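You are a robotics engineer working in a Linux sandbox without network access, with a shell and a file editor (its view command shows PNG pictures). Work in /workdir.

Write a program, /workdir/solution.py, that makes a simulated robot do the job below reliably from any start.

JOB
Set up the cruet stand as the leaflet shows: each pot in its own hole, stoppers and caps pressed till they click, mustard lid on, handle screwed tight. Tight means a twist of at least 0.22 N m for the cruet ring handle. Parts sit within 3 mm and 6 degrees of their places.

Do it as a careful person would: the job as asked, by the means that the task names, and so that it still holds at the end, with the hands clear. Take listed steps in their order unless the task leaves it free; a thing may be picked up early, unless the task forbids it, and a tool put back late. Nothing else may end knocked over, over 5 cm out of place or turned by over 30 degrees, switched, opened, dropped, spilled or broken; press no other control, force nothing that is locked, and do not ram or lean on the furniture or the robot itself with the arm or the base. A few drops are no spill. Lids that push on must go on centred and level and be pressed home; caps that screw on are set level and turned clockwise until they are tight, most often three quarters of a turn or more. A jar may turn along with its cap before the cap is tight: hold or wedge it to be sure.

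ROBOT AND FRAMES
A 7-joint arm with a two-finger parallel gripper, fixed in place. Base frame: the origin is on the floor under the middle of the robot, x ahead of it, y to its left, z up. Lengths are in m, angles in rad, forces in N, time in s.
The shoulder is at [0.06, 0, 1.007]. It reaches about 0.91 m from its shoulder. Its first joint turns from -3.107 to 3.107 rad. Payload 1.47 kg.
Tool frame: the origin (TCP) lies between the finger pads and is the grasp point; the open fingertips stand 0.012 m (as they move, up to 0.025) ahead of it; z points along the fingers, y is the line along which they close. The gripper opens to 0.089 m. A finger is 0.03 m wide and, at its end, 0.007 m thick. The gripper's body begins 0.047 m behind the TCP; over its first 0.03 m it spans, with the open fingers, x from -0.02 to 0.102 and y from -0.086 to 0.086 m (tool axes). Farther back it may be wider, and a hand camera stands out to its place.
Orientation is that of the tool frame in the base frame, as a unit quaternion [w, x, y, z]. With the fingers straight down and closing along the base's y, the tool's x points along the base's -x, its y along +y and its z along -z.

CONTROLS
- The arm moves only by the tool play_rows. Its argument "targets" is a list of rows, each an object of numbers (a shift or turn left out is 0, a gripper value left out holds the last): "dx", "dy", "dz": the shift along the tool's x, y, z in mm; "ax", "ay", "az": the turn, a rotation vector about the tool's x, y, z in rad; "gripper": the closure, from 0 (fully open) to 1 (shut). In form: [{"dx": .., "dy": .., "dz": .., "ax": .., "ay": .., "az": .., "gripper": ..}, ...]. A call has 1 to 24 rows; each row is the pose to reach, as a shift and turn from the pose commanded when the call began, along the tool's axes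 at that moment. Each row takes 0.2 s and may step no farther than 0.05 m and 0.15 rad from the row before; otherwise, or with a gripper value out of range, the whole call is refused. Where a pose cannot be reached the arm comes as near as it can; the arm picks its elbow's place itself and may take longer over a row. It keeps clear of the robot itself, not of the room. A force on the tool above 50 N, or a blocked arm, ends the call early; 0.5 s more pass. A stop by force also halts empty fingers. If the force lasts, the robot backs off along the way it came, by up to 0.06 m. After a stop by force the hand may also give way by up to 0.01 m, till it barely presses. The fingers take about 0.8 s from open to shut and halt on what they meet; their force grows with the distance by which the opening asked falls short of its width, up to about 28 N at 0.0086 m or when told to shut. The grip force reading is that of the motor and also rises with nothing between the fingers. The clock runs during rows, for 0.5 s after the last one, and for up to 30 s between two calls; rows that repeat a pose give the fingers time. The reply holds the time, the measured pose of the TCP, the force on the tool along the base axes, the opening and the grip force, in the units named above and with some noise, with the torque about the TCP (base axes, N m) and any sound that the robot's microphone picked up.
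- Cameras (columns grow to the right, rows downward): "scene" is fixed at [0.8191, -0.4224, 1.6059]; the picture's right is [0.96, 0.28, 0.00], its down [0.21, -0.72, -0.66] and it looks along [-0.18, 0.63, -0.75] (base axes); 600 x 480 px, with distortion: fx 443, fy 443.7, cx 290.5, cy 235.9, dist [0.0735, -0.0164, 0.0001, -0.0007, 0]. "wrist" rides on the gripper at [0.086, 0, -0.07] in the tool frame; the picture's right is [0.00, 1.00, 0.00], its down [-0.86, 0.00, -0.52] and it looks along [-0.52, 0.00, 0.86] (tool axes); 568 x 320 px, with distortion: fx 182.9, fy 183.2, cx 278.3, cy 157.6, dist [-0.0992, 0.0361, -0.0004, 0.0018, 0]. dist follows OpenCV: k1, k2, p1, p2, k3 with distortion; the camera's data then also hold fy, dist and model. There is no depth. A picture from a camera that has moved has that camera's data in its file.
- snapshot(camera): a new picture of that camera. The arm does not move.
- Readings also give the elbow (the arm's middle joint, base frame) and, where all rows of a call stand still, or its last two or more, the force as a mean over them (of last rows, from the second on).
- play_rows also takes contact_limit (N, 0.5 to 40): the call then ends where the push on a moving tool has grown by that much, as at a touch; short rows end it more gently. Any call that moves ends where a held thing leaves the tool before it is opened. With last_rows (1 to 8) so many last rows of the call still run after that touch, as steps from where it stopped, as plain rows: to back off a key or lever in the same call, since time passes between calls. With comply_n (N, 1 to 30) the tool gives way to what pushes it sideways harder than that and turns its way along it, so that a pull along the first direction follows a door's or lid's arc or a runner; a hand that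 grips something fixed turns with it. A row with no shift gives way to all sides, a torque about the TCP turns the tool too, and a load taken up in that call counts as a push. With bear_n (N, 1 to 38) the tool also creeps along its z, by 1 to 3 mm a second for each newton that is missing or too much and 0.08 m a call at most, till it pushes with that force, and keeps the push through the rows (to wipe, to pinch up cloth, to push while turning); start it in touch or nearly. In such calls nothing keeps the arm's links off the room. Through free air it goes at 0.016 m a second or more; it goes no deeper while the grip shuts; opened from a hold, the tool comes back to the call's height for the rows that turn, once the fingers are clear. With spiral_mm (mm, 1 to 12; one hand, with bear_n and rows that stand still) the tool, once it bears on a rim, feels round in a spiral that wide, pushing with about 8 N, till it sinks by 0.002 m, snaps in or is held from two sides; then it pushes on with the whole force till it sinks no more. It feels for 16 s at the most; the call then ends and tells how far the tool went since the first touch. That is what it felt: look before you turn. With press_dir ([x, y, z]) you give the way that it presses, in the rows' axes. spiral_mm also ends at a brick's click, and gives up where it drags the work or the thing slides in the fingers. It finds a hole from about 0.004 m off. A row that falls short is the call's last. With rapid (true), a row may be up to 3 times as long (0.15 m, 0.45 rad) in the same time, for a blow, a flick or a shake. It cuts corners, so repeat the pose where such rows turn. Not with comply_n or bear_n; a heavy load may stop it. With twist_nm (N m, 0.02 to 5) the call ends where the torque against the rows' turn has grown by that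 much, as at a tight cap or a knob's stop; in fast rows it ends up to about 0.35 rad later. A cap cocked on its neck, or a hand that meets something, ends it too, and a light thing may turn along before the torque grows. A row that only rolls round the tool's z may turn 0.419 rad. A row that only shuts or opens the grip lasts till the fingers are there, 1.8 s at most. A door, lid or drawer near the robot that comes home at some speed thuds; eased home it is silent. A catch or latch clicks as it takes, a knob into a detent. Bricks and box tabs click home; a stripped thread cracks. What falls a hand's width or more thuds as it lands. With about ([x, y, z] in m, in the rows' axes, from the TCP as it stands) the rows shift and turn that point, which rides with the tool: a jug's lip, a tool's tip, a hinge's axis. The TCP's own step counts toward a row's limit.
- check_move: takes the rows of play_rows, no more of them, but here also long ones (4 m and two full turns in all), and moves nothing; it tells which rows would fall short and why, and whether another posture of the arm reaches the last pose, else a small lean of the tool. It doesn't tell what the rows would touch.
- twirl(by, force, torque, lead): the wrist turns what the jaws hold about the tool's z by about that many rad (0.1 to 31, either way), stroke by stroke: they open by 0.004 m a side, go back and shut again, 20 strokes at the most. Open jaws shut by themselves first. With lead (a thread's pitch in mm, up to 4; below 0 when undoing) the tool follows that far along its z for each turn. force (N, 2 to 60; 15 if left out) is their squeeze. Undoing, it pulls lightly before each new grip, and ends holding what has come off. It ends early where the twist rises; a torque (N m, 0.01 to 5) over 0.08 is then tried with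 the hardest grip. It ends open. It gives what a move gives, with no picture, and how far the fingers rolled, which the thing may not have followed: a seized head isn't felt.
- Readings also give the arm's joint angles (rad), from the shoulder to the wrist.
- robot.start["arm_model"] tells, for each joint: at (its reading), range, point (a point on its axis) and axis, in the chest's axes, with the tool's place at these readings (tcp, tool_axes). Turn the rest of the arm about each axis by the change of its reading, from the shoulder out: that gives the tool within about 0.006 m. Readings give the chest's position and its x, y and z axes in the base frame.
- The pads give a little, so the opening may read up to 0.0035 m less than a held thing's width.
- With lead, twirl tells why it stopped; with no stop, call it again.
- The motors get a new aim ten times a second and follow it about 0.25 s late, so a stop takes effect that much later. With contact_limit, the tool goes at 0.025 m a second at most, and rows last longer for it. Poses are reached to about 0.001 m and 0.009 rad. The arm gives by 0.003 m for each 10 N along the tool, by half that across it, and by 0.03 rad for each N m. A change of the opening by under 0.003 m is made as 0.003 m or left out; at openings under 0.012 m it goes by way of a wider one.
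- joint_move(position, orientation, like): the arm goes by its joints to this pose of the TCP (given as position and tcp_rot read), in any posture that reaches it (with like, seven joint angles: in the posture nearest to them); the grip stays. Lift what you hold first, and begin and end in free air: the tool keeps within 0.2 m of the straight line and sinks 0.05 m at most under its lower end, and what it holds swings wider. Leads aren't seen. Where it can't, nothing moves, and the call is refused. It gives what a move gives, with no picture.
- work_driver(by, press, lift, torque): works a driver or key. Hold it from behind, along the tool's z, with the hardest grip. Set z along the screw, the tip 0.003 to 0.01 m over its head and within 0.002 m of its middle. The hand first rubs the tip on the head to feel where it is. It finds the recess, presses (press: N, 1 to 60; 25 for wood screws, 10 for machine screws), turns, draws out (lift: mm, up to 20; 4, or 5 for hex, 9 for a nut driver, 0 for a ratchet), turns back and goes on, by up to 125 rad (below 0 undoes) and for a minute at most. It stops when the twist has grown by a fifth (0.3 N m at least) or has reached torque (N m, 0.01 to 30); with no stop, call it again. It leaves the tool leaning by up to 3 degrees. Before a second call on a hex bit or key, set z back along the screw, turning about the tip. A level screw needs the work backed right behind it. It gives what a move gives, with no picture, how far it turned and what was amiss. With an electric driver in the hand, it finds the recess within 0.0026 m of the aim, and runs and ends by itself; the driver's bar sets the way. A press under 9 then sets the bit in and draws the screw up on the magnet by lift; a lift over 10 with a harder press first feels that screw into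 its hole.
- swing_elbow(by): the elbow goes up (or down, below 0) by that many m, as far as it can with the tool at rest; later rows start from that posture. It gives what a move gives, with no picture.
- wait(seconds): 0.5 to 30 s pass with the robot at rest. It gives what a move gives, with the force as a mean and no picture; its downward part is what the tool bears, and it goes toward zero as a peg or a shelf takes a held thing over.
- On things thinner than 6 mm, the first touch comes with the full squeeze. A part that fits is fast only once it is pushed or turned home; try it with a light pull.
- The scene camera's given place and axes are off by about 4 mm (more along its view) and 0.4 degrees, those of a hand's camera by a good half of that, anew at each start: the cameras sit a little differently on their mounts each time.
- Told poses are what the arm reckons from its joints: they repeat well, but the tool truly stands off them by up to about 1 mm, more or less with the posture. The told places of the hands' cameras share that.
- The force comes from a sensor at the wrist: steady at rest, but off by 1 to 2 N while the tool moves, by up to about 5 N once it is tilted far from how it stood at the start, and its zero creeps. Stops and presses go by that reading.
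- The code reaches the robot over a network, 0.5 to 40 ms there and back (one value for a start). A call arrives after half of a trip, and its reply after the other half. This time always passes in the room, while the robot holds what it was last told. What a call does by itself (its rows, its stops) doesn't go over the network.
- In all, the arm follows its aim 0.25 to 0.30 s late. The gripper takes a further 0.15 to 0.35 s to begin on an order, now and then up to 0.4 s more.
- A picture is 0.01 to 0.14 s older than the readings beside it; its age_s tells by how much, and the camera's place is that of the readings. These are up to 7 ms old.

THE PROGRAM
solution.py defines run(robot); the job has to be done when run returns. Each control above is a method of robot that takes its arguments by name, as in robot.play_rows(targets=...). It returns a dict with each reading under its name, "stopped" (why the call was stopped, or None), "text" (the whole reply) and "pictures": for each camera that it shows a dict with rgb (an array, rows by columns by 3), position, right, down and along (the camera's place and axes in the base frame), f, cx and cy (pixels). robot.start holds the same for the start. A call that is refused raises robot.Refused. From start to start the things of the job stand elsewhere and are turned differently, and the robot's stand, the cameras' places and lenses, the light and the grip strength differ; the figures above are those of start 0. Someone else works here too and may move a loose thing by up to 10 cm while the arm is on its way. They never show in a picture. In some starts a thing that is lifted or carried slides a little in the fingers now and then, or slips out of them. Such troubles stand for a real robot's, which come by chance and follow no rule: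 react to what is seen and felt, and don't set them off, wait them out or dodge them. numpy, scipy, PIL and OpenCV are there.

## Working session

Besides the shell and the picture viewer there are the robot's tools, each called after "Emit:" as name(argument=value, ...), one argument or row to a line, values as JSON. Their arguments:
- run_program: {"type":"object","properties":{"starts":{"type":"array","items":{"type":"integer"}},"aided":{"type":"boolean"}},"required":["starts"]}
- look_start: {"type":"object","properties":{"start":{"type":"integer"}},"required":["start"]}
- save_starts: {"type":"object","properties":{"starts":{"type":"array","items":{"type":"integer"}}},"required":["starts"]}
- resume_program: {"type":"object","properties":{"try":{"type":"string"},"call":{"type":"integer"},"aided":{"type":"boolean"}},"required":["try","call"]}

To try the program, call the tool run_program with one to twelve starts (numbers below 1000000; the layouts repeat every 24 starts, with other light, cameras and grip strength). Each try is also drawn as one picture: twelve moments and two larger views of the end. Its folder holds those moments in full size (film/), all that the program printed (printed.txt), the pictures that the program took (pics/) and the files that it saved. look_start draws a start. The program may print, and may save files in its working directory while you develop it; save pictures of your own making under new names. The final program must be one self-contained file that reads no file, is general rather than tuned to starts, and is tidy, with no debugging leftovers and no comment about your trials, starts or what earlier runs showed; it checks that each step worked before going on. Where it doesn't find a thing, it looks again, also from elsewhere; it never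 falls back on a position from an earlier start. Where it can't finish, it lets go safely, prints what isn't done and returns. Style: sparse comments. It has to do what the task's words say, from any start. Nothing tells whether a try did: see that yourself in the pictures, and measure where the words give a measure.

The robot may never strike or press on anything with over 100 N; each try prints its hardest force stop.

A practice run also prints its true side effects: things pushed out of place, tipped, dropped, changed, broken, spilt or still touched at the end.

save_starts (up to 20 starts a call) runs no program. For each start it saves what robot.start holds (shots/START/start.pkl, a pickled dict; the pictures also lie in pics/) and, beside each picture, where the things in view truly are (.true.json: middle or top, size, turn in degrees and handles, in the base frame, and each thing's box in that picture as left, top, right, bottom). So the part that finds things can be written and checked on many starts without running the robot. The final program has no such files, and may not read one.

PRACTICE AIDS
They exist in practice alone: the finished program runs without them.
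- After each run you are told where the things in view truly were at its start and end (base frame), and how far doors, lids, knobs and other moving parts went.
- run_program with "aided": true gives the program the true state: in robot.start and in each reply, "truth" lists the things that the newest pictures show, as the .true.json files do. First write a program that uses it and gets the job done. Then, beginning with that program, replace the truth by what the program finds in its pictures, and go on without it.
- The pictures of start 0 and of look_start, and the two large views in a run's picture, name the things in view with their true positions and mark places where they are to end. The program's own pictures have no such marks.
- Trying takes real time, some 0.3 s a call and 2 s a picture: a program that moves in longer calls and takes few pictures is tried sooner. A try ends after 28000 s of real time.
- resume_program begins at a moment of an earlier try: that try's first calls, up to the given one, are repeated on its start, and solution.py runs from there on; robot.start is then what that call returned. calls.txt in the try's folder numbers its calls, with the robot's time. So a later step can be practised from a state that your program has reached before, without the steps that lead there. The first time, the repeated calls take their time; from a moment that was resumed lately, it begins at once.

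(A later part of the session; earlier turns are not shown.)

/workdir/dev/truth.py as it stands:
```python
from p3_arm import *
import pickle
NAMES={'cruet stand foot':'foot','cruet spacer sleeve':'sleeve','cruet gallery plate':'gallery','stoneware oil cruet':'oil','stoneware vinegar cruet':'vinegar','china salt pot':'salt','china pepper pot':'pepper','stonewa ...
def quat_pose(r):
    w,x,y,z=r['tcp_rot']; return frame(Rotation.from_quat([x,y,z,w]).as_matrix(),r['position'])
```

```bash
cd /workdir/dev; cat p1_base.py p2_shapes.py
```

```text
"""Sets up the cruet stand: sleeve, gallery, pots, lid and caps, cruets, stoppers, ring handle."""
import base64
import contextlib
import io
import itertools
import re
from dataclasses import dataclass
from functools import cache, cached_property

import cv2
import numpy as np
from numpy.linalg import inv
from scipy import ndimage, optimize
from scipy.spatial.transform import Rotation
from devlog import *  # DEV

MM = 1e-3
DEG = np.pi / 180
UP = np.array([0.0, 0.0, 1.0])
TABLE = 0.74
OPEN = 0.0888
BODY = 0.26  # the room that the robot itself needs round the origin


class Trouble(Exception):
    """A step did not work out; it may be tried again."""


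# ---------------------------------------------------------------- geometry

def dot(a, b):
    return np.einsum('...i,...i', a, b)


def norm(v):
    return np.sqrt(dot(v, v))


def unit(v):
    return np.asarray(v) / (norm(v)[..., None] + 1e-12)


def rot(vec):
    return Rotation.from_rotvec(vec).as_matrix()


def rotvec(R):
    return Rotation.from_matrix(R).as_rotvec()


def frame(R=np.eye(3), p=(0.0, 0.0, 0.0)):
    R, p = np.asarray(R), np.asarray(p)
    T = np.zeros(np.broadcast_shapes(R.shape[:-2], p.shape[:-1]) + (4, 4))
    T[..., :3, :3], T[..., :3, 3], T[..., 3, 3] = R, p, 1
    return T


def apply(T, points):
    """Points (n, 3) or (3,) through one pose, or (n, 3) through many."""
    shift = T[..., :3, 3] if T.ndim == 2 else T[..., None, :3, 3]
    return np.asarray(points) @ np.swapaxes(T[..., :3, :3], -1, -2) + shift


def shifted(T, by):
    return frame(p=by) @ T


def turn_z(angle):
    return frame(rot(np.multiply.outer(angle, UP)))


def heading(v):
    return np.arctan2(v[..., 1], v[..., 0])


def level(angle):
    return np.stack([np.cos(angle), np.sin(angle), 0 * angle], -1)


def angle_between(a, b):
    return np.arccos(np.clip(dot(unit(a), unit(b)), -1, 1))


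def swing(a, b):
    """The smallest rotation that takes direction a to direction b."""
    n = np.cross(a, b)
    if norm(n) < 1e-9:
        n = np.cross(a, [0.6, 0.8, 0.1])
    return rot(unit(n) * angle_between(a, b))


def tool_rot(yaw, tilt=0.0):
    """Fingers down, the camera looking toward yaw; tilt swings the fingers that way."""
    return rot(np.multiply.outer(yaw, UP)) @ rot(np.multiply.outer(tilt, [0, -1, 0])) @ np.diag([-1.0, 1.0, -1.0])


def grid(*axes):
    """Every combination of the values, one array for each axis."""
    return [values.ravel() for values in np.meshgrid(*axes, indexing='ij')]


def short_of(value, enough):
    return np.maximum(0, 1 - value / enough)


# ---------------------------------------------------------------- shapes, as signed distances

def beyond(a, b):
    """The signed distance to where both distances, at right angles to each other, are negative."""
    return np.sqrt(np.maximum(a, 0) ** 2 + np.maximum(b, 0) ** 2) + np.minimum(np.maximum(a, b), 0)


def off_axis(p, x=0.0, y=0.0):
    return np.sqrt((p[..., 0] - x * MM) ** 2 + (p[..., 1] - y * MM) ** 2)


def box(p, centre, half, corner=0.0):
    x, y, z = (np.abs(p[..., i] - centre[i] * MM) - half[i] * MM for i in range(3))
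    return beyond(beyond(x + corner * MM, y + corner * MM) - corner * MM, z)


def slope(shape, p, step=0.3 * MM):
    d = shape(p[..., None, :] + step * np.vstack([np.eye(3), -np.eye(3)]))
    return (d[..., :3] - d[..., 3:]) / (2 * step)


class Turned:
    """A solid of revolution about z, from its outline (radius, height) in mm."""
    STEP, RIM = 0.25, 30.0

    def __init__(self, outline):
        line = np.array(outline, float)
        self.outline = line * MM
        r = np.arange(0, line[:, 0].max() + self.RIM, self.STEP)
        z = np.arange(-self.RIM, line[-1, 1] + self.RIM, self.STEP)
        p = np.stack(np.meshgrid(r, z, indexing='ij'), -1)
        line = np.vstack([[0, line[0, 1]], line, [0, line[-1, 1]]])
        d = np.full(p.shape[:2], np.inf)
        for a, b in zip(line, line[1:]):
            t = np.clip((p - a) @ (b - a) / ((b - a) @ (b - a) + 1e-12), 0, 1)
            d = np.minimum(d, norm(p - a - t[..., None] * (b - a)))
        inside = p[..., 0] < np.interp(z, line[1:-1, 1], line[1:-1, 0], left=-1, right=-1)
        self.table = (np.where(inside, -d, d) * MM).astype(np.float32)

    def __call__(self, p):
        u = off_axis(p) / (self.STEP * MM)
        v = (p[..., 2] / MM + self.RIM) / self.STEP
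        rows, cols = self.table.shape
        uc, vc = np.minimum(u, rows - 1.001), np.clip(v, 0, cols - 1.001)
        i, j = uc.astype(np.intp), vc.astype(np.intp)
        a, b, t, k = uc - i, vc - j, self.table.ravel(), i * cols + j
        d = (t[k] * (1 - b) + t[k + 1] * b) * (1 - a) + (t[k + cols] * (1 - b) + t[k + cols + 1] * b) * a
        return d + np.sqrt((u - uc) ** 2 + (v - vc) ** 2) * self.STEP * MM
from p1_base import *  # DEV


SHAKER = Turned([(14.5, 0), (16.5, 2), (16.5, 56), (13.3, 56.1), (13.3, 62.5), (12, 64)])
CRUET = Turned([(21, 0), (23.5, 3), (23.5, 68), (21, 74), (12.5, 85), (10.7, 90), (10.7, 107), (12.5, 109),
                (12.5, 114)])
STEM = Turned([(12.5, 0), (12.5, 23), (5.8, 31), (5.8, 75), (3, 78)])
STUD = Turned([(6, 77), (4, 79), (4, 93), (1, 98)])
TURNED = {
    'sleeve': Turned([(14, 0), (14, 28)]),
    'mustard': Turned([(17.5, 0), (20, 3), (20, 54)]),
    'salt': SHAKER, 'pepper': SHAKER, 'oil': CRUET, 'vinegar': CRUET,
    'lid': Turned([(14, 0), (16, 2), (16, 6), (20, 6.1), (20, 9), (5.5, 12), (5, 16), (7.8, 20), (7.8, 24), (4, 28)]),
    'cap': Turned([(17, 0), (17, 13), (12.5, 17), (5, 18)]),
    'stopper': Turned([(5.7, 0), (7, 3), (7, 11), (11.8, 11.1), (11.8, 23.5), (10, 26.5), (6, 28)]),
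}
RING_HEIGHT, RING_RADIUS, RING_WIRE = 98.5 * MM, 22 * MM, 4 * MM
# Where each pot goes, in mm on the foot (y toward the cruets), and the radii of its pad and hole.
SEATS = {'mustard': (0, -38.7, 18, 21), 'pepper': (66, -36, 14.7, 17.5), 'salt': (-66, -36, 14.7, 17.5),
         'vinegar': (58, 30, 21.5, 24.5), 'oil': (-58, 30, 21.5, 24.5)}
FOOT_TOP = 22 * MM


def handle_shape(p):
    wire = np.hypot(np.hypot(p[..., 0], p[..., 2] - RING_HEIGHT) - RING_RADIUS, p[..., 1]) - RING_WIRE
    return np.minimum(STEM(p), wire)


def gallery_shape(p):
    plate = box(p, (0, -1, 3), (93.7, 64.2, 3))
    for x, y, _, hole in SEATS.values():
        plate = np.maximum(plate, hole * MM - off_axis(p, x, y))
    return np.minimum(plate, box(p, (0, 0, 15), (13, 13, 15)))


def foot_shape(p):
    return np.minimum(np.minimum(box(p, (0, 0, 11), (99.3, 69.3, 11), 13.5), box(p, (0, 0, 39), (6, 6, 38))), STUD(p))


def rack_shape(p):
    return np.minimum(box(p, (0, 0, 4), (135, 140, 4)), box(p, (0, 15, 11), (50, 14, 11)))


def rails_shape(p):
    rails = box(np.concatenate([np.abs(p[..., :1]), p[..., 1:]], -1), (28, 60, 8), (3.5, 60, 8))
    return np.minimum(np.minimum(box(p, (0, 0, 4), (135, 140, 4)), rails), box(p, (-85, -85, 10), (4, 4, 10), 4))


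def leaflet_shape(p):
    return box((p - [0, 0, 0.1325]) @ rot([54.2 * DEG, 0, 0]), (0, 0, 0), (210, 162, 2))


@dataclass
class Kind:
    shape: object
    height: float
    radius: float
    marks: tuple = ()  # mouths, pads and fixtures as discs: x, y, z, radius (mm), and the way they face

    @property
    def bound(self):
        return np.hypot(self.height / 2, self.radius)

    @cached_property
    def corners(self):
        return np.transpose(grid(*zip(self.skin.min(0), self.skin.max(0))))

    @cached_property
    def skin(self):
        """Points on the surface, about 6 mm apart."""
        across, along = np.arange(-self.radius, self.radius + 0.006, 0.006), np.arange(0, self.height + 0.006, 0.006)
        p = np.stack(np.meshgrid(across, across, along), -1).reshape(-1, 3)
        p = p[np.abs(self.shape(p)) < 0.0035]
        for _ in range(2):
            p = p - self.shape(p)[:, None] * unit(slope(self.shape, p))
        return p


ENDS = {'sleeve': [(0, 0, 28, 9, 1), (0, 0, 0, 9, -1)], 'mustard': [(0, 0, 54, 16.5, 1)], 'lid': [(0, 0, 22, 7.8, 1)],
        'cap': [(0, 0, 17.3, 9, 1), (0, 0, 0, 14, -1)], 'stopper': [(0, 0, 27, 9, 1), (0, 0, 0, 5.7, -1)],
        'salt': [(0, 0, 64, 10.3, 1)], 'pepper': [(0, 0, 64, 10.3, 1)],
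        'oil': [(0, 0, 114, 7.3, 1)], 'vinegar': [(0, 0, 114, 7.3, 1)]}
KINDS = {name: Kind(s, s.outline[-1, 1], s.outline[:, 0].max(), ENDS.get(name, ())) for name, s in TURNED.items()}
KINDS.update(
    handle=Kind(handle_shape, 0.125, 0.0265), gallery=Kind(gallery_shape, 0.03, 0.115),
    foot=Kind(foot_shape, 0.098, 0.122, [(x, y, 22, pad, 1) for x, y, pad, _ in SEATS.values()]),
    rack=Kind(rack_shape, 0.022, 0.192, [(x, 15, 22, 14, 1) for x in (-36, -12, 12, 36)]),
    rails=Kind(rails_shape, 0.02, 0.195, [(-85, -85, 17, 5, 1)] + [(x, y, 15, 4, 1) for x in (-28, 28) for y in range(4, 120, 8)]),
    leaflet=Kind(leaflet_shape, 0.265, 0.232))
BOARDS = ('rack', 'rails')
CLASSES = ('board', 'leaflet', 'foot', 'gallery', 'sleeve', 'mustard', 'lid', 'salt', 'pepper', 'cap', 'oil', 'vinegar',
           'stopper', 'handle', 'mark')


@dataclass(eq=False)
class Thing:
    kind: str
    T: np.ndarray
    placed: bool = False
    lost: bool = False

    @property
    def label(self):
        return 'board' if self.kind in BOARDS else self.kind

    @property
    def axis(self):
        return self.T[:3, 2]

    @property
    def middle(self):
        return self.at(KINDS[self.kind].height / 2)

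    def at(self, height):
        return self.T[:3, 3] + height * self.axis

    def skin(self, most):
        points = KINDS[self.kind].skin
        return apply(self.T, points[np.linspace(0, len(points) - 1, min(most, len(points))).astype(int)])

    def distance(self, points):
        return KINDS[self.kind].shape((points - self.T[:3, 3]) @ self.T[:3, :3])


def clearance(balls, things, most=0.03, floor=TABLE):
    """The least gap between each set of balls (..., n, 4) and the floor or the things."""
    flat = balls.reshape(-1, 4)
    *centres, r = np.ascontiguousarray(flat.T)
    low, high = np.array(centres) - r, np.array(centres) + r
    gap, lowest, highest = np.minimum(low[2] - floor, most), low.min(1), high.max(1)
    for thing in things:
        corners = apply(thing.T, KINDS[thing.kind].corners)
        start, end = corners.min(0) - most, corners.max(0) + most
        if (lowest < end).all() and (highest > start).all():
            near = np.flatnonzero(((low < end[:, None]) & (high > start[:, None])).all(0))
            gap[near] = np.minimum(gap[near], thing.distance(flat[near, :3]) - r[near])
    return gap.reshape(balls.shape[:-1]).min(-1)


def as_balls(points, radius=0.0):
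    return np.concatenate([points, np.full(points.shape[:-1] + (1,), radius)], -1)


def floor_under(point, things):
    column = np.array([(*point[:2], z) for z in np.arange(TABLE, max(point[2], TABLE + MM), 0.5 * MM)])
    return column[clearance(as_balls(column[:, None]), things) < 0.1 * MM, 2].max()


def moved(T, balls):
    p = apply(T, balls[:, :3])
    return np.concatenate([p, np.broadcast_to(balls[:, 3:], p.shape[:-1] + (1,))], -1)


# ---------------------------------------------------------------- the hand

def tip_depth(width):
    return np.sqrt(0.055 ** 2 - (width / 2 - 0.009) ** 2) - 0.0299


def hand_balls(width):
    """The hand as balls (x, y, z, radius) in the tool frame; the pads are points."""
    w, t = width / 2 / MM, tip_depth(width) / MM
    pads = [(x, w + y, t - z, 0) for x in (-15, -7.5, 0, 7.5, 15) for y in (0, 7) for z in (0, 7, 14, 22, 30, 38)]
    links = [(x, w + 10, t - z, 4) for x in (-8, 0, 8) for z in (11, 19, 28, 37)]
    links += [(x, w + 11, t - 46, 9) for x in (-8, 8)] + [(x, (w + 31) / 2 + 2, (t - 122) / 2 + 8, 8) for x in (-8, 8)]
    links += [(0, w + 19, t - 54, 12), (0, w + 27, t - 63, 13), (0, w + 34, t - 76, 16)]
    links += [(x, y, -58, 14) for x in (-9, 9) for y in (0, 14, 28, 42)]
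    links += [(x, y, -82, 22) for x in (-12, 12) for y in (0, 18, 36)]
    links += [(x, y, -115, 30) for x in (-11, 11) for y in (0, 24)] + [(0, 55, -145, 20)]
    links += [(-43, 6, -92, 20), (-43, 6, -115, 20), (90, 4, -80, 24), (68, 0, -105, 14), (50, 0, -122, 14)]
    links += [(0, 0, z, 48) for z in (-175, -210, -245, -280)]
    return np.unique(np.vstack([pads + links, np.multiply(pads + links, (1, -1, 1, 1))]), axis=0) * MM
```

```bash
cd /workdir/dev; cat p7_plan.py; cat build.py; cat e7.py
```

```text
from p6_eyes import *  # DEV


# ---------------------------------------------------------------- choosing grips

QUARTERS = (0, 90, 180, 270)
# Where a part may be gripped: half its width there, the heights from and to (mm), and the turns about its axis.
BANDS = {
    'sleeve': [(14, 0, 28, (0,))], 'mustard': [(20, 3, 54, (0,))], 'cap': [(17, 0, 13, (0,))],
    'salt': [(16.5, 2, 56, (0,))], 'pepper': [(16.5, 2, 56, (0,))],
    'oil': [(23.5, 3, 68, (0,))], 'vinegar': [(23.5, 3, 68, (0,))],
    'lid': [(7.8, 19, 25, (0,)), (20, 6, 9, (0,))], 'stopper': [(11.8, 11, 23.5, (0,))],
    'handle': [(5.8, 32, 70, (70, 90, 110, 250, 270, 290)), (4, 108, 123, (0, 180))],
    'gallery': [(13, 6, 30, QUARTERS)], 'foot': [(6, 22, 77, QUARTERS)],
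}
# The tilts at which a part can be let go on the table, besides upright.
RESTS = {'gallery': (), 'handle': (97,), 'lid': (125, 90), 'stopper': (90, 105)}
TURNS = turn_z(np.arange(24) * 15 * DEG)
HOVER = 0.06
GAP = 1.5 * MM


@dataclass
class Grips:
    holds: np.ndarray  # the part's pose in the tool frame
    cost: np.ndarray
    width: float


@dataclass
class Way:
    """How the hand gets to a part, or away from it."""
    T: np.ndarray
    hold: np.ndarray
    width: float
    opening: float
    away: np.ndarray
    q: np.ndarray

    @property
    def pose(self):
        return self.T @ self.hold


def own_gap(kind, holds, balls):
    return KINDS[kind].shape(apply(inv(holds), balls[:, :3])) - balls[:, 3]


@cache
def grips_on(kind, band):
    """Grips with the part's axis between the pads, at any lean and place on them."""
    half, low, high = np.multiply(band[:3], MM)
    tip, inset = tip_depth(2 * half), min(0.008, (high - low) / 2)
    lean, turn, height, x, depth = grid(np.arange(-170, 181, 10) * DEG, np.multiply(band[3], DEG),
                                        np.linspace(low + inset, high - inset, 1 + int((high - low) / 0.018)),
                                        np.arange(-12, 13, 6) * MM, np.array([2.5, 4.5, 7, 10, 13, 18]) * MM)
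    R = rot(np.outer(np.pi - lean, [0, 1, 0])) @ rot(np.outer(turn, UP))
    holds = frame(R, np.c_[x, 0 * x, tip - depth] - R[:, :, 2] * height[:, None])
    heights = np.linspace(low, high, 30)
    line = apply(holds, np.outer(heights, UP))
    inside = np.minimum(0.015 - np.abs(line[..., 0]), 0.019 - np.abs(line[..., 2] - tip + 0.019))
    touching = inside > MM
    chord = touching.mean(1) * (high - low)
    lever = np.abs(touching @ heights / np.maximum(touching.sum(1), 1) - KINDS[kind].height / 2)
    cost = 1.5 * short_of(chord, min(high - low, 0.026)) + 4 * short_of(inside.max(1), 0.012) ** 2 + lever / 0.06
    hand = hand_balls(2 * half)
    gaps = own_gap(kind, holds, hand)
    good = (chord > min(0.45 * (high - low), 0.01)) & (gaps > np.where(hand[:, 3] > 0, GAP, -0.4 * MM)).all(1)
    return Grips(holds[good], cost[good], 2 * half)


def alike(kind, T):
    """The poses in which the part looks the same."""
    poses = T @ TURNS if kind in TURNED else T[None]
    return np.concatenate([poses, about_middle(kind, poses, FLIP)]) if kind == 'sleeve' else poses


class Stance:
    """The ways to have the hand on a part in one of some poses; each is checked only when it comes into question."""

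    def __init__(self, arm, part, grips, poses, rise=0.05, care=1.0, gap=GAP):
        self.chain, self.kind, self.grips, self.poses, self.rise, self.gap = arm.chain, part.kind, grips, poses, rise, gap
        others = [thing for thing in arm.things if thing is not part]
        self.fixed = [thing for thing in others if thing.label in ('board', 'foot', 'gallery')]
        self.loose = [thing for thing in others if thing not in self.fixed]
        T = poses[None, :, :3].astype(np.float32) @ inv(grips.holds)[:, None].astype(np.float32)
        tilt, stretch = angle_between(T[..., 2], -UP), norm(T[..., 3] - 0.272 * T[..., 2] - self.chain.shoulder)
        hand = hand_balls(grips.width + 0.009)
        hand = hand[(hand[:, 3] > 0.015) | (hand[:, 2] == hand[:, 2].max())].astype(np.float32)
        possible = (tilt < 100 * DEG) & (stretch < 0.725)
        up = T[possible][:, 2]
        possible[possible] = up[:, 3] + (up[:, :3] @ hand[:, :3].T - hand[:, 3]).min(1) > TABLE + gap
        cost = care * (tilt / (50 * DEG)) ** 2 + 0.5 * np.maximum(-T[..., 2, 0], 0) + 8 * np.maximum(stretch - 0.66, 0)
        self.cost = np.where(possible, cost + 0.6, np.inf)
        self.unchecked, self.ways = possible, {}

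    def tightness(self, T, balls, shifts):
        """A cost for how closely the balls pass things when the tool is shifted so."""
        balls = moved(T, balls)[:, None] + as_balls(shifts)[..., None, :]
        fixed = clearance(balls, self.fixed, 0.006).min(1)
        loose = clearance(balls, self.loose, 0.012, 0).min(1)
        return np.where(np.minimum(fixed, loose) > self.gap, short_of(fixed, 0.005) + 3 * short_of(loose, 0.012) ** 2, np.inf)

    def check(self, rows, cols):
        expected, width = self.cost[rows, cols] - 0.6, self.grips.width
        self.unchecked[rows, cols], self.cost[rows, cols] = False, np.inf
        holds = self.grips.holds[rows]
        T = self.poses[cols] @ inv(holds)
        ok = np.isfinite(self.tightness(T, hand_balls(width + 0.009), np.zeros((1, 3))))
        if not ok.any():
            return
        q, reached = self.chain.postures(T[ok])
        reached &= self.chain.inverse(shifted(T[ok], UP * self.rise), q, 6)[1]
        reached &= clearance(self.chain.balls(q)[0], self.fixed + self.loose) > 0.01
        ok[ok] = reached
        if not ok.any():
            return
        rows, cols, expected, holds, T, q = rows[ok], cols[ok], expected[ok], holds[ok], T[ok], q[reached]
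        carrying = self.tightness(T, hand_balls(width), np.outer(np.linspace(0, self.rise, 6), UP))
        closing, need = T[:, :3, 1], np.minimum(own_gap(self.kind, holds, hand_balls(width)).min(1) + 3 * MM, GAP)
        for away in (unit(UP - closing * closing[:, 2:]), -T[:, :3, 2]):
            shifts = away[:, None] * np.array([0, 0.15, 0.35, 0.65, 1])[:, None] * HOVER
            reached = self.chain.inverse(shifted(T, away * HOVER), q, 6)[1]
            for opening in (min(width + 0.02, OPEN), width + 0.009):
                hand = hand_balls(opening)
                gap = own_gap(self.kind, inv(shifted(T[:, None], shifts)) @ self.poses[cols, None], hand).min((1, 2))
                cost = expected + np.maximum(carrying, self.tightness(T, hand, shifts)) + short_of(gap, 0.008)
                for i in np.flatnonzero(reached & (gap > need) & (cost < self.cost[rows, cols] - 1e-3)):
                    self.cost[rows[i], cols[i]] = cost[i]
                    self.ways[rows[i], cols[i]] = Way(T[i], holds[i], width, opening, away[i], q[i])


def cheapest(*stances, most=np.inf):
    """The cost of the best grip that serves all the stances, and its way for each; no ways if there is none."""
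    while True:
        total = stances[0].grips.cost + sum(stance.cost.min(1) for stance in stances)
        row = total.argmin()
        if not total[row] < most:
            return np.inf, []
        unsure = [stance for stance in stances if stance.unchecked[row, stance.cost[row].argmin()]]
        if not unsure:
            return total[row], [stance.ways[row, stance.cost[row].argmin()] for stance in stances]
        stance = unsure[0]
        rows, cols = np.nonzero(stance.unchecked & (total < most)[:, None])
        first = np.argsort(total[rows] + stance.cost[rows, cols] - stance.cost.min(1)[rows])[:80]
        stance.check(rows[first], cols[first])


class Ground:
    """A map of the heights on the table, which is known to reach as far as the points on it."""
    CELL, SIZE = 0.01, 300

    def __init__(self, things, points):
        self.height, within = np.full((self.SIZE,) * 2, TABLE), np.zeros((self.SIZE,) * 2, np.uint8)
        skins = np.vstack([apply(thing.T, KINDS[thing.kind].skin) for thing in things])
        np.maximum.at(self.height, self.cells(skins), skins[:, 2])
        cv2.fillConvexPoly(within, cv2.convexHull(np.transpose(self.cells(np.vstack([skins, points]))[::-1])), 1)
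        flat = ndimage.maximum_filter(self.height, 3) - ndimage.minimum_filter(self.height, 3) < 0.003
        self.inland, self.room, self.even = (ndimage.distance_transform_edt(mask) * self.CELL
                                             for mask in (within, self.height < TABLE + 0.011, flat))

    def cells(self, points):
        return tuple(np.moveaxis((points[..., :2] / self.CELL + self.SIZE / 2).astype(np.int32), -1, 0))

    def spots(self, part, shoulder):
        """Places for the part, the best first."""
        bound, half = KINDS[part.kind].bound, KINDS[part.kind].corners[:, :2].max(0).min()
        points = np.dstack([*(np.indices(self.height.shape) + 0.5 - self.SIZE / 2) * self.CELL, self.height])
        score = np.minimum(self.room - bound, 0.08) + np.minimum(self.inland, 0.07) + 2 * np.minimum(self.even - bound, 0)
        score -= 0.25 * np.abs(norm((points - shoulder)[..., :2]) - 0.52) + 0.05 * norm(points - part.middle)
        score[(self.even < half) | (self.room < half + 0.02) | (self.inland < 0.03)] = -np.inf
        for _ in range(6):
            if np.isfinite(score.max()):
                spot = points[np.unravel_index(score.argmax(), score.shape)]
                score[norm(points - spot) < 0.05] = -np.inf
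                yield spot

    def bears(self, kind, poses):
        under = self.cells(apply(poses, Thing(kind, np.eye(4)).skin(200)))
        return ((self.even[under] > 0) & (self.room[under] > 0.015) & (self.inland[under] > 0)).all(1)


def rests(kind, spot, shoulder, tilts=None):
    """For each way that the part can rest on the spot, the poses that amount to it."""
    inward = heading(shoulder - spot)
    for tilt in (0, *RESTS.get(kind, (90,))) if tilts is None else tilts:
        for turn in (0,) if tilt in (0, 180) else (0, 60, -60, 120, -120, 180):
            R = rot(UP * (inward + (turn + 90) * DEG)) @ rot([tilt * DEG, 0, 0])
            origin = -R[:, 2] * KINDS[kind].height / 2 * [1, 1, 0] - UP * (KINDS[kind].skin @ R[2]).min()
            T = frame(R, spot + origin)
            if tilt in (0, 180):
                yield T @ TURNS
            else:
                yield T @ turn_z(np.array([0, np.pi])) if kind == 'handle' else alike(kind, T)


class Planner:
    """Finds how to take a part to its seat: at once, or by way of a spot where it is taken anew."""

    def __init__(self, arm):
        self.arm, self.visited = arm, np.zeros((0, 3))

    def stances(self, part, poses, *demands):
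        return [Stance(self.arm, part, grips_on(part.kind, band), poses, *demands) for band in BANDS[part.kind]]

    @staticmethod
    def leg(picks, places, most):
        options = [(cheapest(*pair, most=most - 2 * i), 2 * i) for i, pair in enumerate(zip(picks, places))]
        return min(((cost + extra, ways) for (cost, ways), extra in options), key=lambda option: option[0])

    def rests(self, part, tilts=None):
        ground, shoulder = Ground([thing for thing in self.arm.things if thing is not part], self.visited), self.arm.chain.shoulder
        for spot in ground.spots(part, shoulder):
            options = (poses[ground.bears(part.kind, poses)] for poses in rests(part.kind, spot, shoulder, tilts))
            yield [poses for poses in options if len(poses)]

    def plan(self, part, seats, rise, care):
        """The way to pick the part and the poses to take it to, if there is any."""
        self.visited = np.vstack([self.visited, part.skin(50)])
        picks, places = self.stances(part, alike(part.kind, part.T)), self.stances(part, seats, rise, care, 2 * GAP)
        cost, ways = self.leg(picks, places, 14)
        best = (cost, ways[0], seats) if ways else (20, None, None)
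        aside = None
        for options in self.rests(part) if cost > 6 else ():
            for drop, poses in itertools.product((0, 5 * MM), options):
                first, ways = self.leg(picks, self.stances(part, shifted(poses, UP * drop)), best[0] - 3 - drop / 0.002)
                if ways:
                    aside = aside or (ways[0], poses)
                    again = self.stances(part, alike(part.kind, shifted(ways[1].pose, -UP * drop)))
                    first += 1 + drop / 0.002
                    total = first + self.leg(again, places, best[0] - first)[0]
                    best = (total, ways[0], poses) if total < best[0] else best
            if best[1]:
                break
        log('  plan %s direct %.1f best %.1f' % (part.kind, cost, best[0]), 'staged' if best[2] is not seats else '')  # DEV
        return best[1:] if best[1] else aside or self.aside(part)

    def aside(self, part):
        """The same to get the part to any free spot; none if it cannot be gripped."""
        picks = self.stances(part, alike(part.kind, part.T))
        for options in itertools.chain(self.rests(part), self.rests(part, (180,))):
            for poses in options:
                ways = self.leg(picks, self.stances(part, poses), 14)[1]
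                if ways:
                    return ways[0], poses
        return None

    def placing(self, poses, drops, rise=0.05, care=1.0):
        """The way to put the held part in one of the poses, or to let it go just over them, if there is one."""
        grips = Grips(self.arm.hold[None], np.zeros(1), self.arm.width + MM)
        for drop in drops:
            ways = cheapest(Stance(self.arm, self.arm.held, grips, shifted(poses, UP * drop), rise, care, GAP / 2))[1]
            if ways:
                return ways[0]
        return None
# build.py NET [OUT] : one self-contained file
import sys,re,io,glob,base64,pickle,numpy as np
src=[]
for f in sorted(glob.glob('/workdir/dev/p[1-8]_*.py')):
    lines=[l for l in open(f).read().split('\n') if not l.rstrip().endswith('# DEV')]
    src.append('\n'.join(lines).strip('\n'))
text='\n\n\n'.join(src)
old=text[text.index("    def __init__(self, weights=None):"):text.index("    def __call__(self, rgb):")]
text=text.replace(old,'''    def __init__(self):
        stored = np.load(io.BytesIO(base64.b85decode(WEIGHTS.replace('\\n', ''))))
        self.weights = [(stored[f'w{i}'] * stored[f's{i}'], stored[f'b{i}']) for i in range(len(stored) // 3)]

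''')
A={}
for i,(w,b) in enumerate(pickle.load(open(sys.argv[1],'rb'))):
    s=(np.abs(w).reshape(-1,w.shape[-1]).max(0)/127+1e-12).astype('f'); A[f'w{i}']=np.round(w/s).astype(np.int8); A[f's{i}']=s; A[f'b{i}']=b.astype('f')
buf=io.BytesIO(); np.savez_compressed(buf,**A); b=base64.b85encode(buf.getvalue()).decode()
text+="\n\n\n# ---------------------------------------------------------------- the segmenter's weights\n\nWEIGHTS = '''\n"+'\n'.join(b[i:i+120] for i in range(0,len(b),120))+"\n'''\n"
out=sys.argv[2] if len(sys.argv)>2 else '/workdir/solution.py'
open(out,'w').write(text); print(out,len(text),'bytes',text.count('\n'),'lines')
assert 'DEV' not in text.split("WEIGHTS = '''")[0] and not re.search(r'\blog\w*\(',text.split("WEIGHTS = '''")[0])
# practice only: lays parts down in unusual ways and takes pictures of them
from p8_job import *
import devlog
TILTS={'mustard':(90,90,90,180),'salt':(90,),'pepper':(90,),'sleeve':(90,),'cap':(90,180,180),'lid':(90,130,150),'stopper':(90,105),'oil':(90,),'vinegar':(90,)}
def upset(job,part,tilt,rng):
    P,arm=job.planner,job.arm; views=job.eyes.examine(part); picks=P.stances(part,alike(part.kind,part.T)); P.visited=np.vstack([P.visited,part.skin(50)])
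    spots=list(P.rests(part,(tilt,)))[:4]; rng.shuffle(spots)
    for drop in (3*MM,12*MM):
        for options in spots:
            for k in rng.permutation(len(options)):
                ways=P.leg(picks,P.stances(part,shifted(options[k],UP*drop)),14)[1]
                if ways:
                    job.pick(part,ways[0],views); job.set_down(shifted(options[k],UP*(drop-3*MM))); part.T=shifted(part.T,-UP*(drop-3*MM)); return True
def scramble(job,kinds,shots):
    rng=np.random.default_rng(); eyes=job.eyes
    for kind in kinds:
        c=eyes.named(kind)
        if not c: continue
        part=c[rng.integers(len(c))]; tilt=rng.choice(TILTS[kind]); log('=========','upset',kind,tilt)
        try:
            if abs(angle_between(part.axis,UP)/DEG-tilt)>30:
                if not upset(job,part,tilt,rng) and tilt>90 and upset(job,part,90,rng): upset(job,part,tilt,rng)
            views=[]
            if rng.random()<.6: eyes.open_wide()
            for _ in range(shots+3*(kind=='mustard' and shots>0)): views.append(eyes.glance(part.middle+rng.normal(0,.025,3)*[1,1,0],rng.uniform(.14,.36),views[-3:],part))
        except MISHAPS as why:
            log('trouble',why); job.get_clear()
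            with contextlib.suppress(*MISHAPS):
                if job.arm.held: job.set_down()
def run(robot):
    job=Job(robot); dev_start(job); devlog.LIMITS[:]=[30,1100]; rng=np.random.default_rng()
    try:
        job.persist(job.eyes.survey,3)
        scramble(job,['mustard','pepper','lid','cap','sleeve','salt','stopper','cap','mustard'],4)
        for turn in (rng.uniform(0,15),rng.uniform(-15,0)): job.eyes.sweep(turn)
    except (devlog.Abort,*MISHAPS) as why: print('stopped',why)
    finally: dev_end(job)
```

```bash
cd /workdir/runs; grep -l "left the tool" */log.txt | while read f; do echo "== $f"; grep -n -B1 "left the tool" $f | cut -c1-230; grep -h "slipped out" $f; done; cat /tmp/l1.txt /tmp/l2.txt | cut -c1-200
```

```text
== 009_start49/log.txt
75-stopper aim [0.4473 0.4878 0.8795]
76:stopper down 356.2 [0.447, 0.4876, 0.8775] [0.0, -0.2, 0.4] [0.03, -0.01, 0.0] 0.0 ['heard: thud', 'stopped in row 7: the held thing left the tool; the commanded pose is now the measured one']
== 021_start26/log.txt
757-  hold [-55.311   0.     26.678] lean 79.7
758:    . 468 640.6 play_rows {'n': 5, 'to': [-7.8, 18.8, -45.7, 0.0, 0.0, 0.0]} [0.1595, 0.7296, 0.8222] [0.1, 0.2, 0.1] 0.0201 stopped in row 5: the held thing left the tool; the commanded pose is now the measured one
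TROUBLE the oil slipped out
== 021_start30/log.txt
356-  hold [-53.043   0.     30.102] lean 79.6
357:    . 222 334.8 play_rows {'n': 5, 'to': [-7.7, -10.2, -48.3, 0.0, 0.0, 0.0]} [0.3183, 0.2882, 0.8239] [0.4, 1.1, 0.2] 0.0 stopped in row 4: the held thing left the tool; the commanded pose is now the measured one
TROUBLE the pepper slipped out
== 022_start71/log.txt
221-  insert lean 20 tilt 20 hold [-20.93    0.     59.837] opening 60 away [-0.  0.  1.] j7 -0.9
222:    . 119 184.2 joint_move {'offlike': np.float64(0.23)} [0.7451, -0.0615, 0.9128] [0.5, 1.8, 2.3] 0.0112 stopped: the held thing left the tool; the commanded pose is now the measured one
TROUBLE the mustard slipped out
== 023_start157/log.txt
135-  lowered 10 False left [-0.621  1.057 55.168] [-0.2 -0.1 -0.3]
136:    . 63 113.0 play_rows {'bear_n': 8, 'spiral_mm': 4, 'n': 3, 'to': []} [0.496, 0.2466, 0.8192] [-0.3, -0.7, 0.4] 0.0143 stopped in row 3: the held thing left the tool; the commanded pose is now the measured one
TROUBLE the sleeve slipped out
== 023_start159/log.txt
347-  hold [ 0.21   0.    63.425] lean 0.0
348:    . 202 301.2 play_rows {'n': 5, 'to': [0.0, 0.0, -50.0, 0.0, 0.0, 0.0]} [0.1763, 0.6733, 0.8605] [0.4, -0.2, 0.1] 0.0 stopped in row 5: the held thing left the tool; the commanded pose is now the measured one
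--
719-  insert lean 20 tilt 21 hold [-27.1     0.021  71.968] opening 68 away [-0.  0.  1.] j7 -0.3
720:    . 447 623.8 joint_move {} [0.4788, 0.4761, 0.9133] [1.3, -0.4, -0.1] 0.0213 stopped: the held thing left the tool; the commanded pose is now the measured one
TROUBLE the salt slipped out
TROUBLE the oil slipped out
== 023_start163/log.txt
1868-  set down lean 1 tilt 1 hold [ 1.302 -0.017 27.375] opening 55 away [-0. -0.  1.] j7 -1.6
1869:    . 1246 1866.2 joint_move {'offlike': np.float64(1.11)} [0.5054, 0.1633, 0.8169] [-0.6, 0.4, -1.2] 0.0 stopped: the held thing left the tool; the commanded pose is now the measured one
TROUBLE the cap slipped out
== 023_start165/log.txt
1143-  set down lean 20 tilt 20 hold [-26.86   -0.039  74.892] opening 68 away [0. 0. 1.] j7 1.6
1144:    . 748 1117.3 joint_move {'offlike': np.float64(0.33)} [0.4697, 0.5197, 0.8637] [-1.1, -0.3, 0.6] 0.0275 stopped: the held thing left the tool; the commanded pose is now the measured one
TROUBLE the vinegar slipped out
== 024_start285/log.txt
149-  hold [-18.437   0.     27.583] lean 70.1
150:    . 88 168.6 play_rows {'n': 5, 'to': [-15.7, 0.2, -47.5, -0.0, -0.0, 0.0]} [0.5456, -0.1048, 0.8156] [0.2, 0.5, -0.5] 0.0 stopped in row 5: the held thing left the tool; the commanded pose is now the measured one
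--
391-  hold [-0.649  0.    62.711] lean -0.1
392:    . 244 392.5 play_rows {'n': 5, 'to': [-0.1, 0.2, -50.0, 0.0, 0.0, 0.0]} [0.2487, 0.4369, 0.8506] [-0.4, -0.6, 0.3] 0.0 stopped in row 5: the held thing left the tool; the commanded pose is now the measured one
TROUBLE the sleeve slipped out 
TROUBLE the pepper slipped out 
== 025_start274/log.txt
218-  insert lean 11 tilt 11 hold [-13.221   0.048  62.094] opening 61 away [-0.  0.  1.] j7 -0.4
219:    . 118 188.8 joint_move {} [0.6214, 0.2865, 0.9257] [-0.2, 2.9, 2.5] 0.0 stopped: the held thing left the tool; the commanded pose is now the measured one
TROUBLE the mustard slipped out 
== 025_start286/log.txt
597-  hold [-11.079   0.     76.075] lean 10.1
598:    . 372 525.4 play_rows {'n': 5, 'to': [8.8, 0.3, -49.2, -0.0, -0.0, -0.0]} [0.3986, 0.5838, 0.8664] [0.9, 0.0, 0.1] 0.0361 stopped in row 5: the held thing left the tool; the commanded pose is now the measured one
TROUBLE the vinegar slipped out 
== 026_start293/log.txt
507-  hold [26.66   0.     2.954] lean -110.1
508:    . 379 566.8 play_rows {'n': 5, 'to': [-17.5, 0.5, -46.8, 0.0, 0.0, 0.0]} [0.1146, 0.5305, 0.8307] [-1.0, 0.4, 0.1] 0.0 stopped in row 5: the held thing left the tool; the commanded pose is now the measured one
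trouble the mustard slipped out
== 026_start297/log.txt
101-  hold [-22.543   0.     25.407] lean 59.8
102:    . 43 88.5 play_rows {'n': 5, 'to': [32.1, 1.7, -38.3, 0.0, -0.0, 0.0]} [0.8061, 0.0551, 0.8294] [-0.2, -0.5, 0.6] 0.0268 stopped in row 5: the held thing left the tool; the commanded pose is now the measured one
trouble the mustard slipped out
== 028_start308/log.txt
760-  set down lean 1 tilt 1 hold [ 4.4   -0.321 42.557] opening 44 away [0. 0. 1.] j7 -1.6
761:    . 470 652.9 joint_move {'offlike': np.float64(0.11)} [0.5067, 0.3766, 0.9448] [0.7, -0.7, -1.5] 0.0 stopped: the held thing left the tool; the commanded pose is now the measured one
TROUBLE the stopper slipped out 
== 028_start329/log.txt
643-  hold [-10.342   0.     74.293] lean 10.0
644:    . 401 555.9 play_rows {'n': 5, 'to': [8.7, 0.1, -49.2, -0.0, -0.0, 0.0]} [0.2228, 0.7077, 0.8737] [-0.6, 0.9, 0.8] 0.0356 stopped in row 5: the held thing left the tool; the commanded pose is now the measured one
TROUBLE the oil slipped out 
== 029_start337/log.txt
105-  insert lean 10 tilt 10 hold [-3.911  0.419 34.888] opening 47 away [ 0. -0.  1.] j7 2.5
106:    . 43 91.4 joint_move {'offlike': np.float64(1.43)} [0.6622, 0.113, 0.8705] [-0.8, 3.4, 0.9] 0.0 stopped: the held thing left the tool; the commanded pose is now the measured one
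TROUBLE the sleeve slipped out 
== 029_start340/log.txt
169-  hold [-4.531  0.    40.026] lean 9.9
170:    . 87 180.1 play_rows {'n': 5, 'to': [4.7, 0.1, -49.8, -0.0, 0.0, 0.0]} [0.7312, 0.0857, 0.8445] [-0.3, -0.2, 0.3] 0.0 stopped in row 5: the held thing left the tool; the commanded pose is now the measured one
TROUBLE the gallery slipped out 
== 029_start347/log.txt
242-  insert lean 0 tilt 0 hold [-1.035  0.135 63.14 ] opening 60 away [ 0. -0.  1.] j7 -2.9
243:    . 133 214.1 joint_move {'offlike': np.float64(1.13)} [0.5601, 0.2446, 0.8946] [-1.5, 2.9, 0.3] 0.0177 stopped: the held thing left the tool; the commanded pose is now the measured one
TROUBLE the mustard slipped out 
028_start303 135 [-0.3 -1.3 -5.3] [-4.4  0.   0.9] med 0.46 y0 -0.6 sd 0.4 sleeve/90 0.82 gallery/4 0.84 stopper/92 0.61 handle/98 0.75
```

```bash
cd /workdir/dev; cat brief.sh; cat label.py; cat mo.py
```

```text
#!/bin/bash
# one line per step: brief.sh RUN...
for r in "$@"; do echo "### $r"; grep 'TROUBLE\|SEEK\|REFUSED\|====\|plan \|lowered [0-9]* True\|lowered 10\|turned\|press lean\|truth moved\|heard: [^s]' /workdir/runs/$r/log.txt | sed 's/.*heard/heard/; s/lowered \([0-9]*\) \(.\).* left/L\1\2/; s/plan [a-z]* direct/p/; s/press lean.*/press/; s/\] \[.*/]/' | grep -v '^ *p \([0-3]\).* best \1' | cut -c1-70 | awk '/=====/{printf " %s:",$3;next}{gsub(/  +/," ");printf " |%s",$0}' | cut -c1-${W:-900}; echo; done
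"""Renders 3x labels: id (0 other, 1.. CLASSES), +32 mark, 255 ignore"""
from truth import *
from p4_view import *
ID={c:i+1 for i,c in enumerate(CLASSES[:-1])}; ID['rack']=ID['rails']=ID['board']
_rays={}
def all_rays(v):
    key=(round(v.lens[0,0],2),round(v.lens[0,2],2),round(v.dist[0],4))
    if key not in _rays:
        if len(_rays)>1: _rays.clear()
        uv=np.stack(np.meshgrid(np.arange(-1,569),np.arange(-1,ROWS+1)),-1).reshape(-1,2)
        r=v.rays(uv).reshape(ROWS+2,570,3).astype('f')
        _rays[key]=unit(cv2.resize(r,None,fx=3,fy=3,interpolation=cv2.INTER_LINEAR)[3:-3,3:-3]).astype('f')
    return _rays[key]
def trace(th,o,d,grow=0):
    K=KINDS[th.kind]; Ti=inv(th.T); o=apply(Ti,o); c=np.array([0,0,K.height/2])-o
    cw=Ti[:3,:3].T@c; b=d@cw.astype('f'); disc=b*b-c@c+(K.bound+grow+0.002)**2
    idx=np.nonzero((disc>0)&(b+np.sqrt(np.maximum(disc,0))>0))[0]
    out=np.full(len(d),np.inf); mark=np.zeros(len(d),bool)
    if not len(idx): return out,mark
    dl=d[idx]@Ti[:3,:3].T; s=np.sqrt(disc[idx]); t=np.maximum(b[idx]-s,0.01); far=b[idx]+s
    with np.errstate(all='ignore'):
        z0=(-grow-.001-o[2])/dl[:,2]; z1=(K.height+grow+.001-o[2])/dl[:,2]
    t=np.maximum(t,np.minimum(z0,z1)); far=np.minimum(far,np.maximum(z0,z1))
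    act=np.nonzero(t<far)[0]; hit=np.zeros(len(t),bool)
    for k in range(120):
        if not len(act): break
        e=K.shape(o+dl[act]*t[act,None])-grow
        h=e<1e-5; hit[act[h]]=True; t[act]+=np.where(h,0,e+(3e-5 if k<20 else 3e-4))
        act=act[~h&(t[act]<far[act])]
    out[idx[hit]]=t[hit]; p=o+dl[hit]*t[hit,None]
    if th.kind in('rack','rails'): m=p[:,2]>0.0085
    else:
        m=np.zeros(len(p),bool)
        dh=dl[hit]
        for x,y,z,r,f in K.marks:
            with np.errstate(all='ignore'): s=(z*MM-p[:,2])/dh[:,2]; c=p+dh*s[:,None]
            m|=(np.hypot(c[:,0]-x*MM,c[:,1]-y*MM)<r*MM)&(np.abs(s)<(0.002 if th.kind=='foot' else 0.012))&(dh[:,2]*f<0)
    mark[idx[hit]]=m
    return out,mark
def shade(things,o,d):
    best=np.full(len(d),np.inf); ids=np.zeros(len(d),np.uint8)
    for th,grow in things:
        t,m=trace(th,o,d,grow); w=t<best; best[w]=t[w]
        ids[w]=255 if grow else ID[th.kind]+32*m[w]
    return ids
def render(v,things,rgb):
    """things: (Thing, grow); grow>0 marks an ignored hull"""
    R=all_rays(v); T=v.T; Rm=T[:3,:3].T.astype('f'); o=T[:3,3]
    ids=shade(things,o,R[1::3,1::3].reshape(-1,3)@Rm).reshape(ROWS,568)
    k=np.ones((3,3),np.uint8); edge=cv2.dilate(ids,k)!=cv2.erode(ids,k)
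    big=np.repeat(np.repeat(ids,3,0),3,1); e3=np.repeat(np.repeat(edge,3,0),3,1)
    big[e3]=shade(things,o,R[e3]@Rm)
    g=rgb[:ROWS].max(2); dark=g<0.33*np.percentile(g,90)
    hand=~v.open; other=hand&cv2.erode(dark.astype(np.uint8),k).astype(bool)&(((ids&31)<=ID['leaflet'])|(cv2.erode(hand.astype(np.uint8),np.ones((13,13)))>0)&((ids&31)!=ID['pepper'])&((ids&31)!=ID['sleeve'])&((ids&31)!=ID['handle'])&((ids&31)!=ID['cap'])&(ids!=255))
    big[np.repeat(np.repeat(hand,3,0),3,1)]=255; big[np.repeat(np.repeat(other,3,0),3,1)]=0
    return big
PAL=np.zeros((256,3),np.uint8); PAL[1:15]=[(60,90,160),(200,200,200),(120,120,120),(170,110,50),(0,255,255),(255,220,0),(255,140,0),(255,255,255),(130,0,200),(255,0,255),(0,200,0),(255,0,0),(255,170,170),(0,120,255)]; PAL[33:47]=PAL[1:15]//2+[0,100,0]; PAL[255]=(40,0,0)
def overlay(rgb,big):
    im=cv2.resize(rgb[:ROWS],None,fx=3,fy=3,interpolation=cv2.INTER_CUBIC); k=np.ones((2,2),np.uint8)
    e=cv2.dilate(big,k)!=cv2.erode(big,k); im[e]=(0,255,0); im[big==255]=im[big==255]*.7+np.array([60,0,0]); return im
KINDS['blob']=Kind(lambda p:norm(p),0,0.0)
def truth_thing(k,t):
    """(Thing, exact?) from a truth record"""
    k={'gboard':'rails','pboard':'rack'}.get(k,k); c=np.array(t['centre'],float); R=rot(UP*t['yaw']*DEG); ok=True
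    if k=='handle': R=R@rot([t['tilt']*DEG,0,0]); ok=abs(t['foot_top_z'][1]-t['foot_top_z'][0]-0.025-0.125*abs(R[2,2]))<0.004 and t['tilt']>60 or t['tilt']==0
    elif t['tilt']>=179: R=R@rot([np.pi,0,0])
    elif t['tilt']>1: ok=False
    if k in('foot','rack','rails','leaflet'): c[2]=TABLE+KINDS[k].height/2
    if k=='gallery': c=c+R[:,1]*MM
    return Thing(k,frame(R,c-R[:,2]*KINDS[k].height/2)),ok
# montage of a run's shots with the net's output: mo.py RUN idx...
import sys,pickle,cv2,numpy as np
from label import *
from p4_view import Segmenter,CLASSES
net=Segmenter(); S=pickle.load(open('../runs/'+sys.argv[1]+'/shots.pkl','rb'))
COL=dict(board=(0,0,120),leaflet=(90,90,90),foot=(140,90,40),gallery=(0,160,160),sleeve=(255,0,255),mustard=(255,255,0),lid=(255,140,0),salt=(255,255,255),pepper=(255,0,0),cap=(0,255,255),oil=(0,255,0),vinegar=(150,0,60),stopper=(255,170,170),handle=(120,120,255),mark=(0,0,0))
T=[]
for i in map(int,sys.argv[2:]):
    rgb=S[i]['rgb'][:288]; m=net(rgb); o=sum(m[k][...,None]/255.*np.array(COL[k]) for k in CLASSES[:-1])*(1-.6*m['mark'][...,None]/255.)
    t=np.hstack([rgb,o.clip(0,255).astype(np.uint8)]).copy(); cv2.putText(t,str(i),(4,16),0,.6,(255,255,0),2); T.append(t)
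cv2.imwrite('/tmp/m.png',np.vstack(T)[...,::-1])
```

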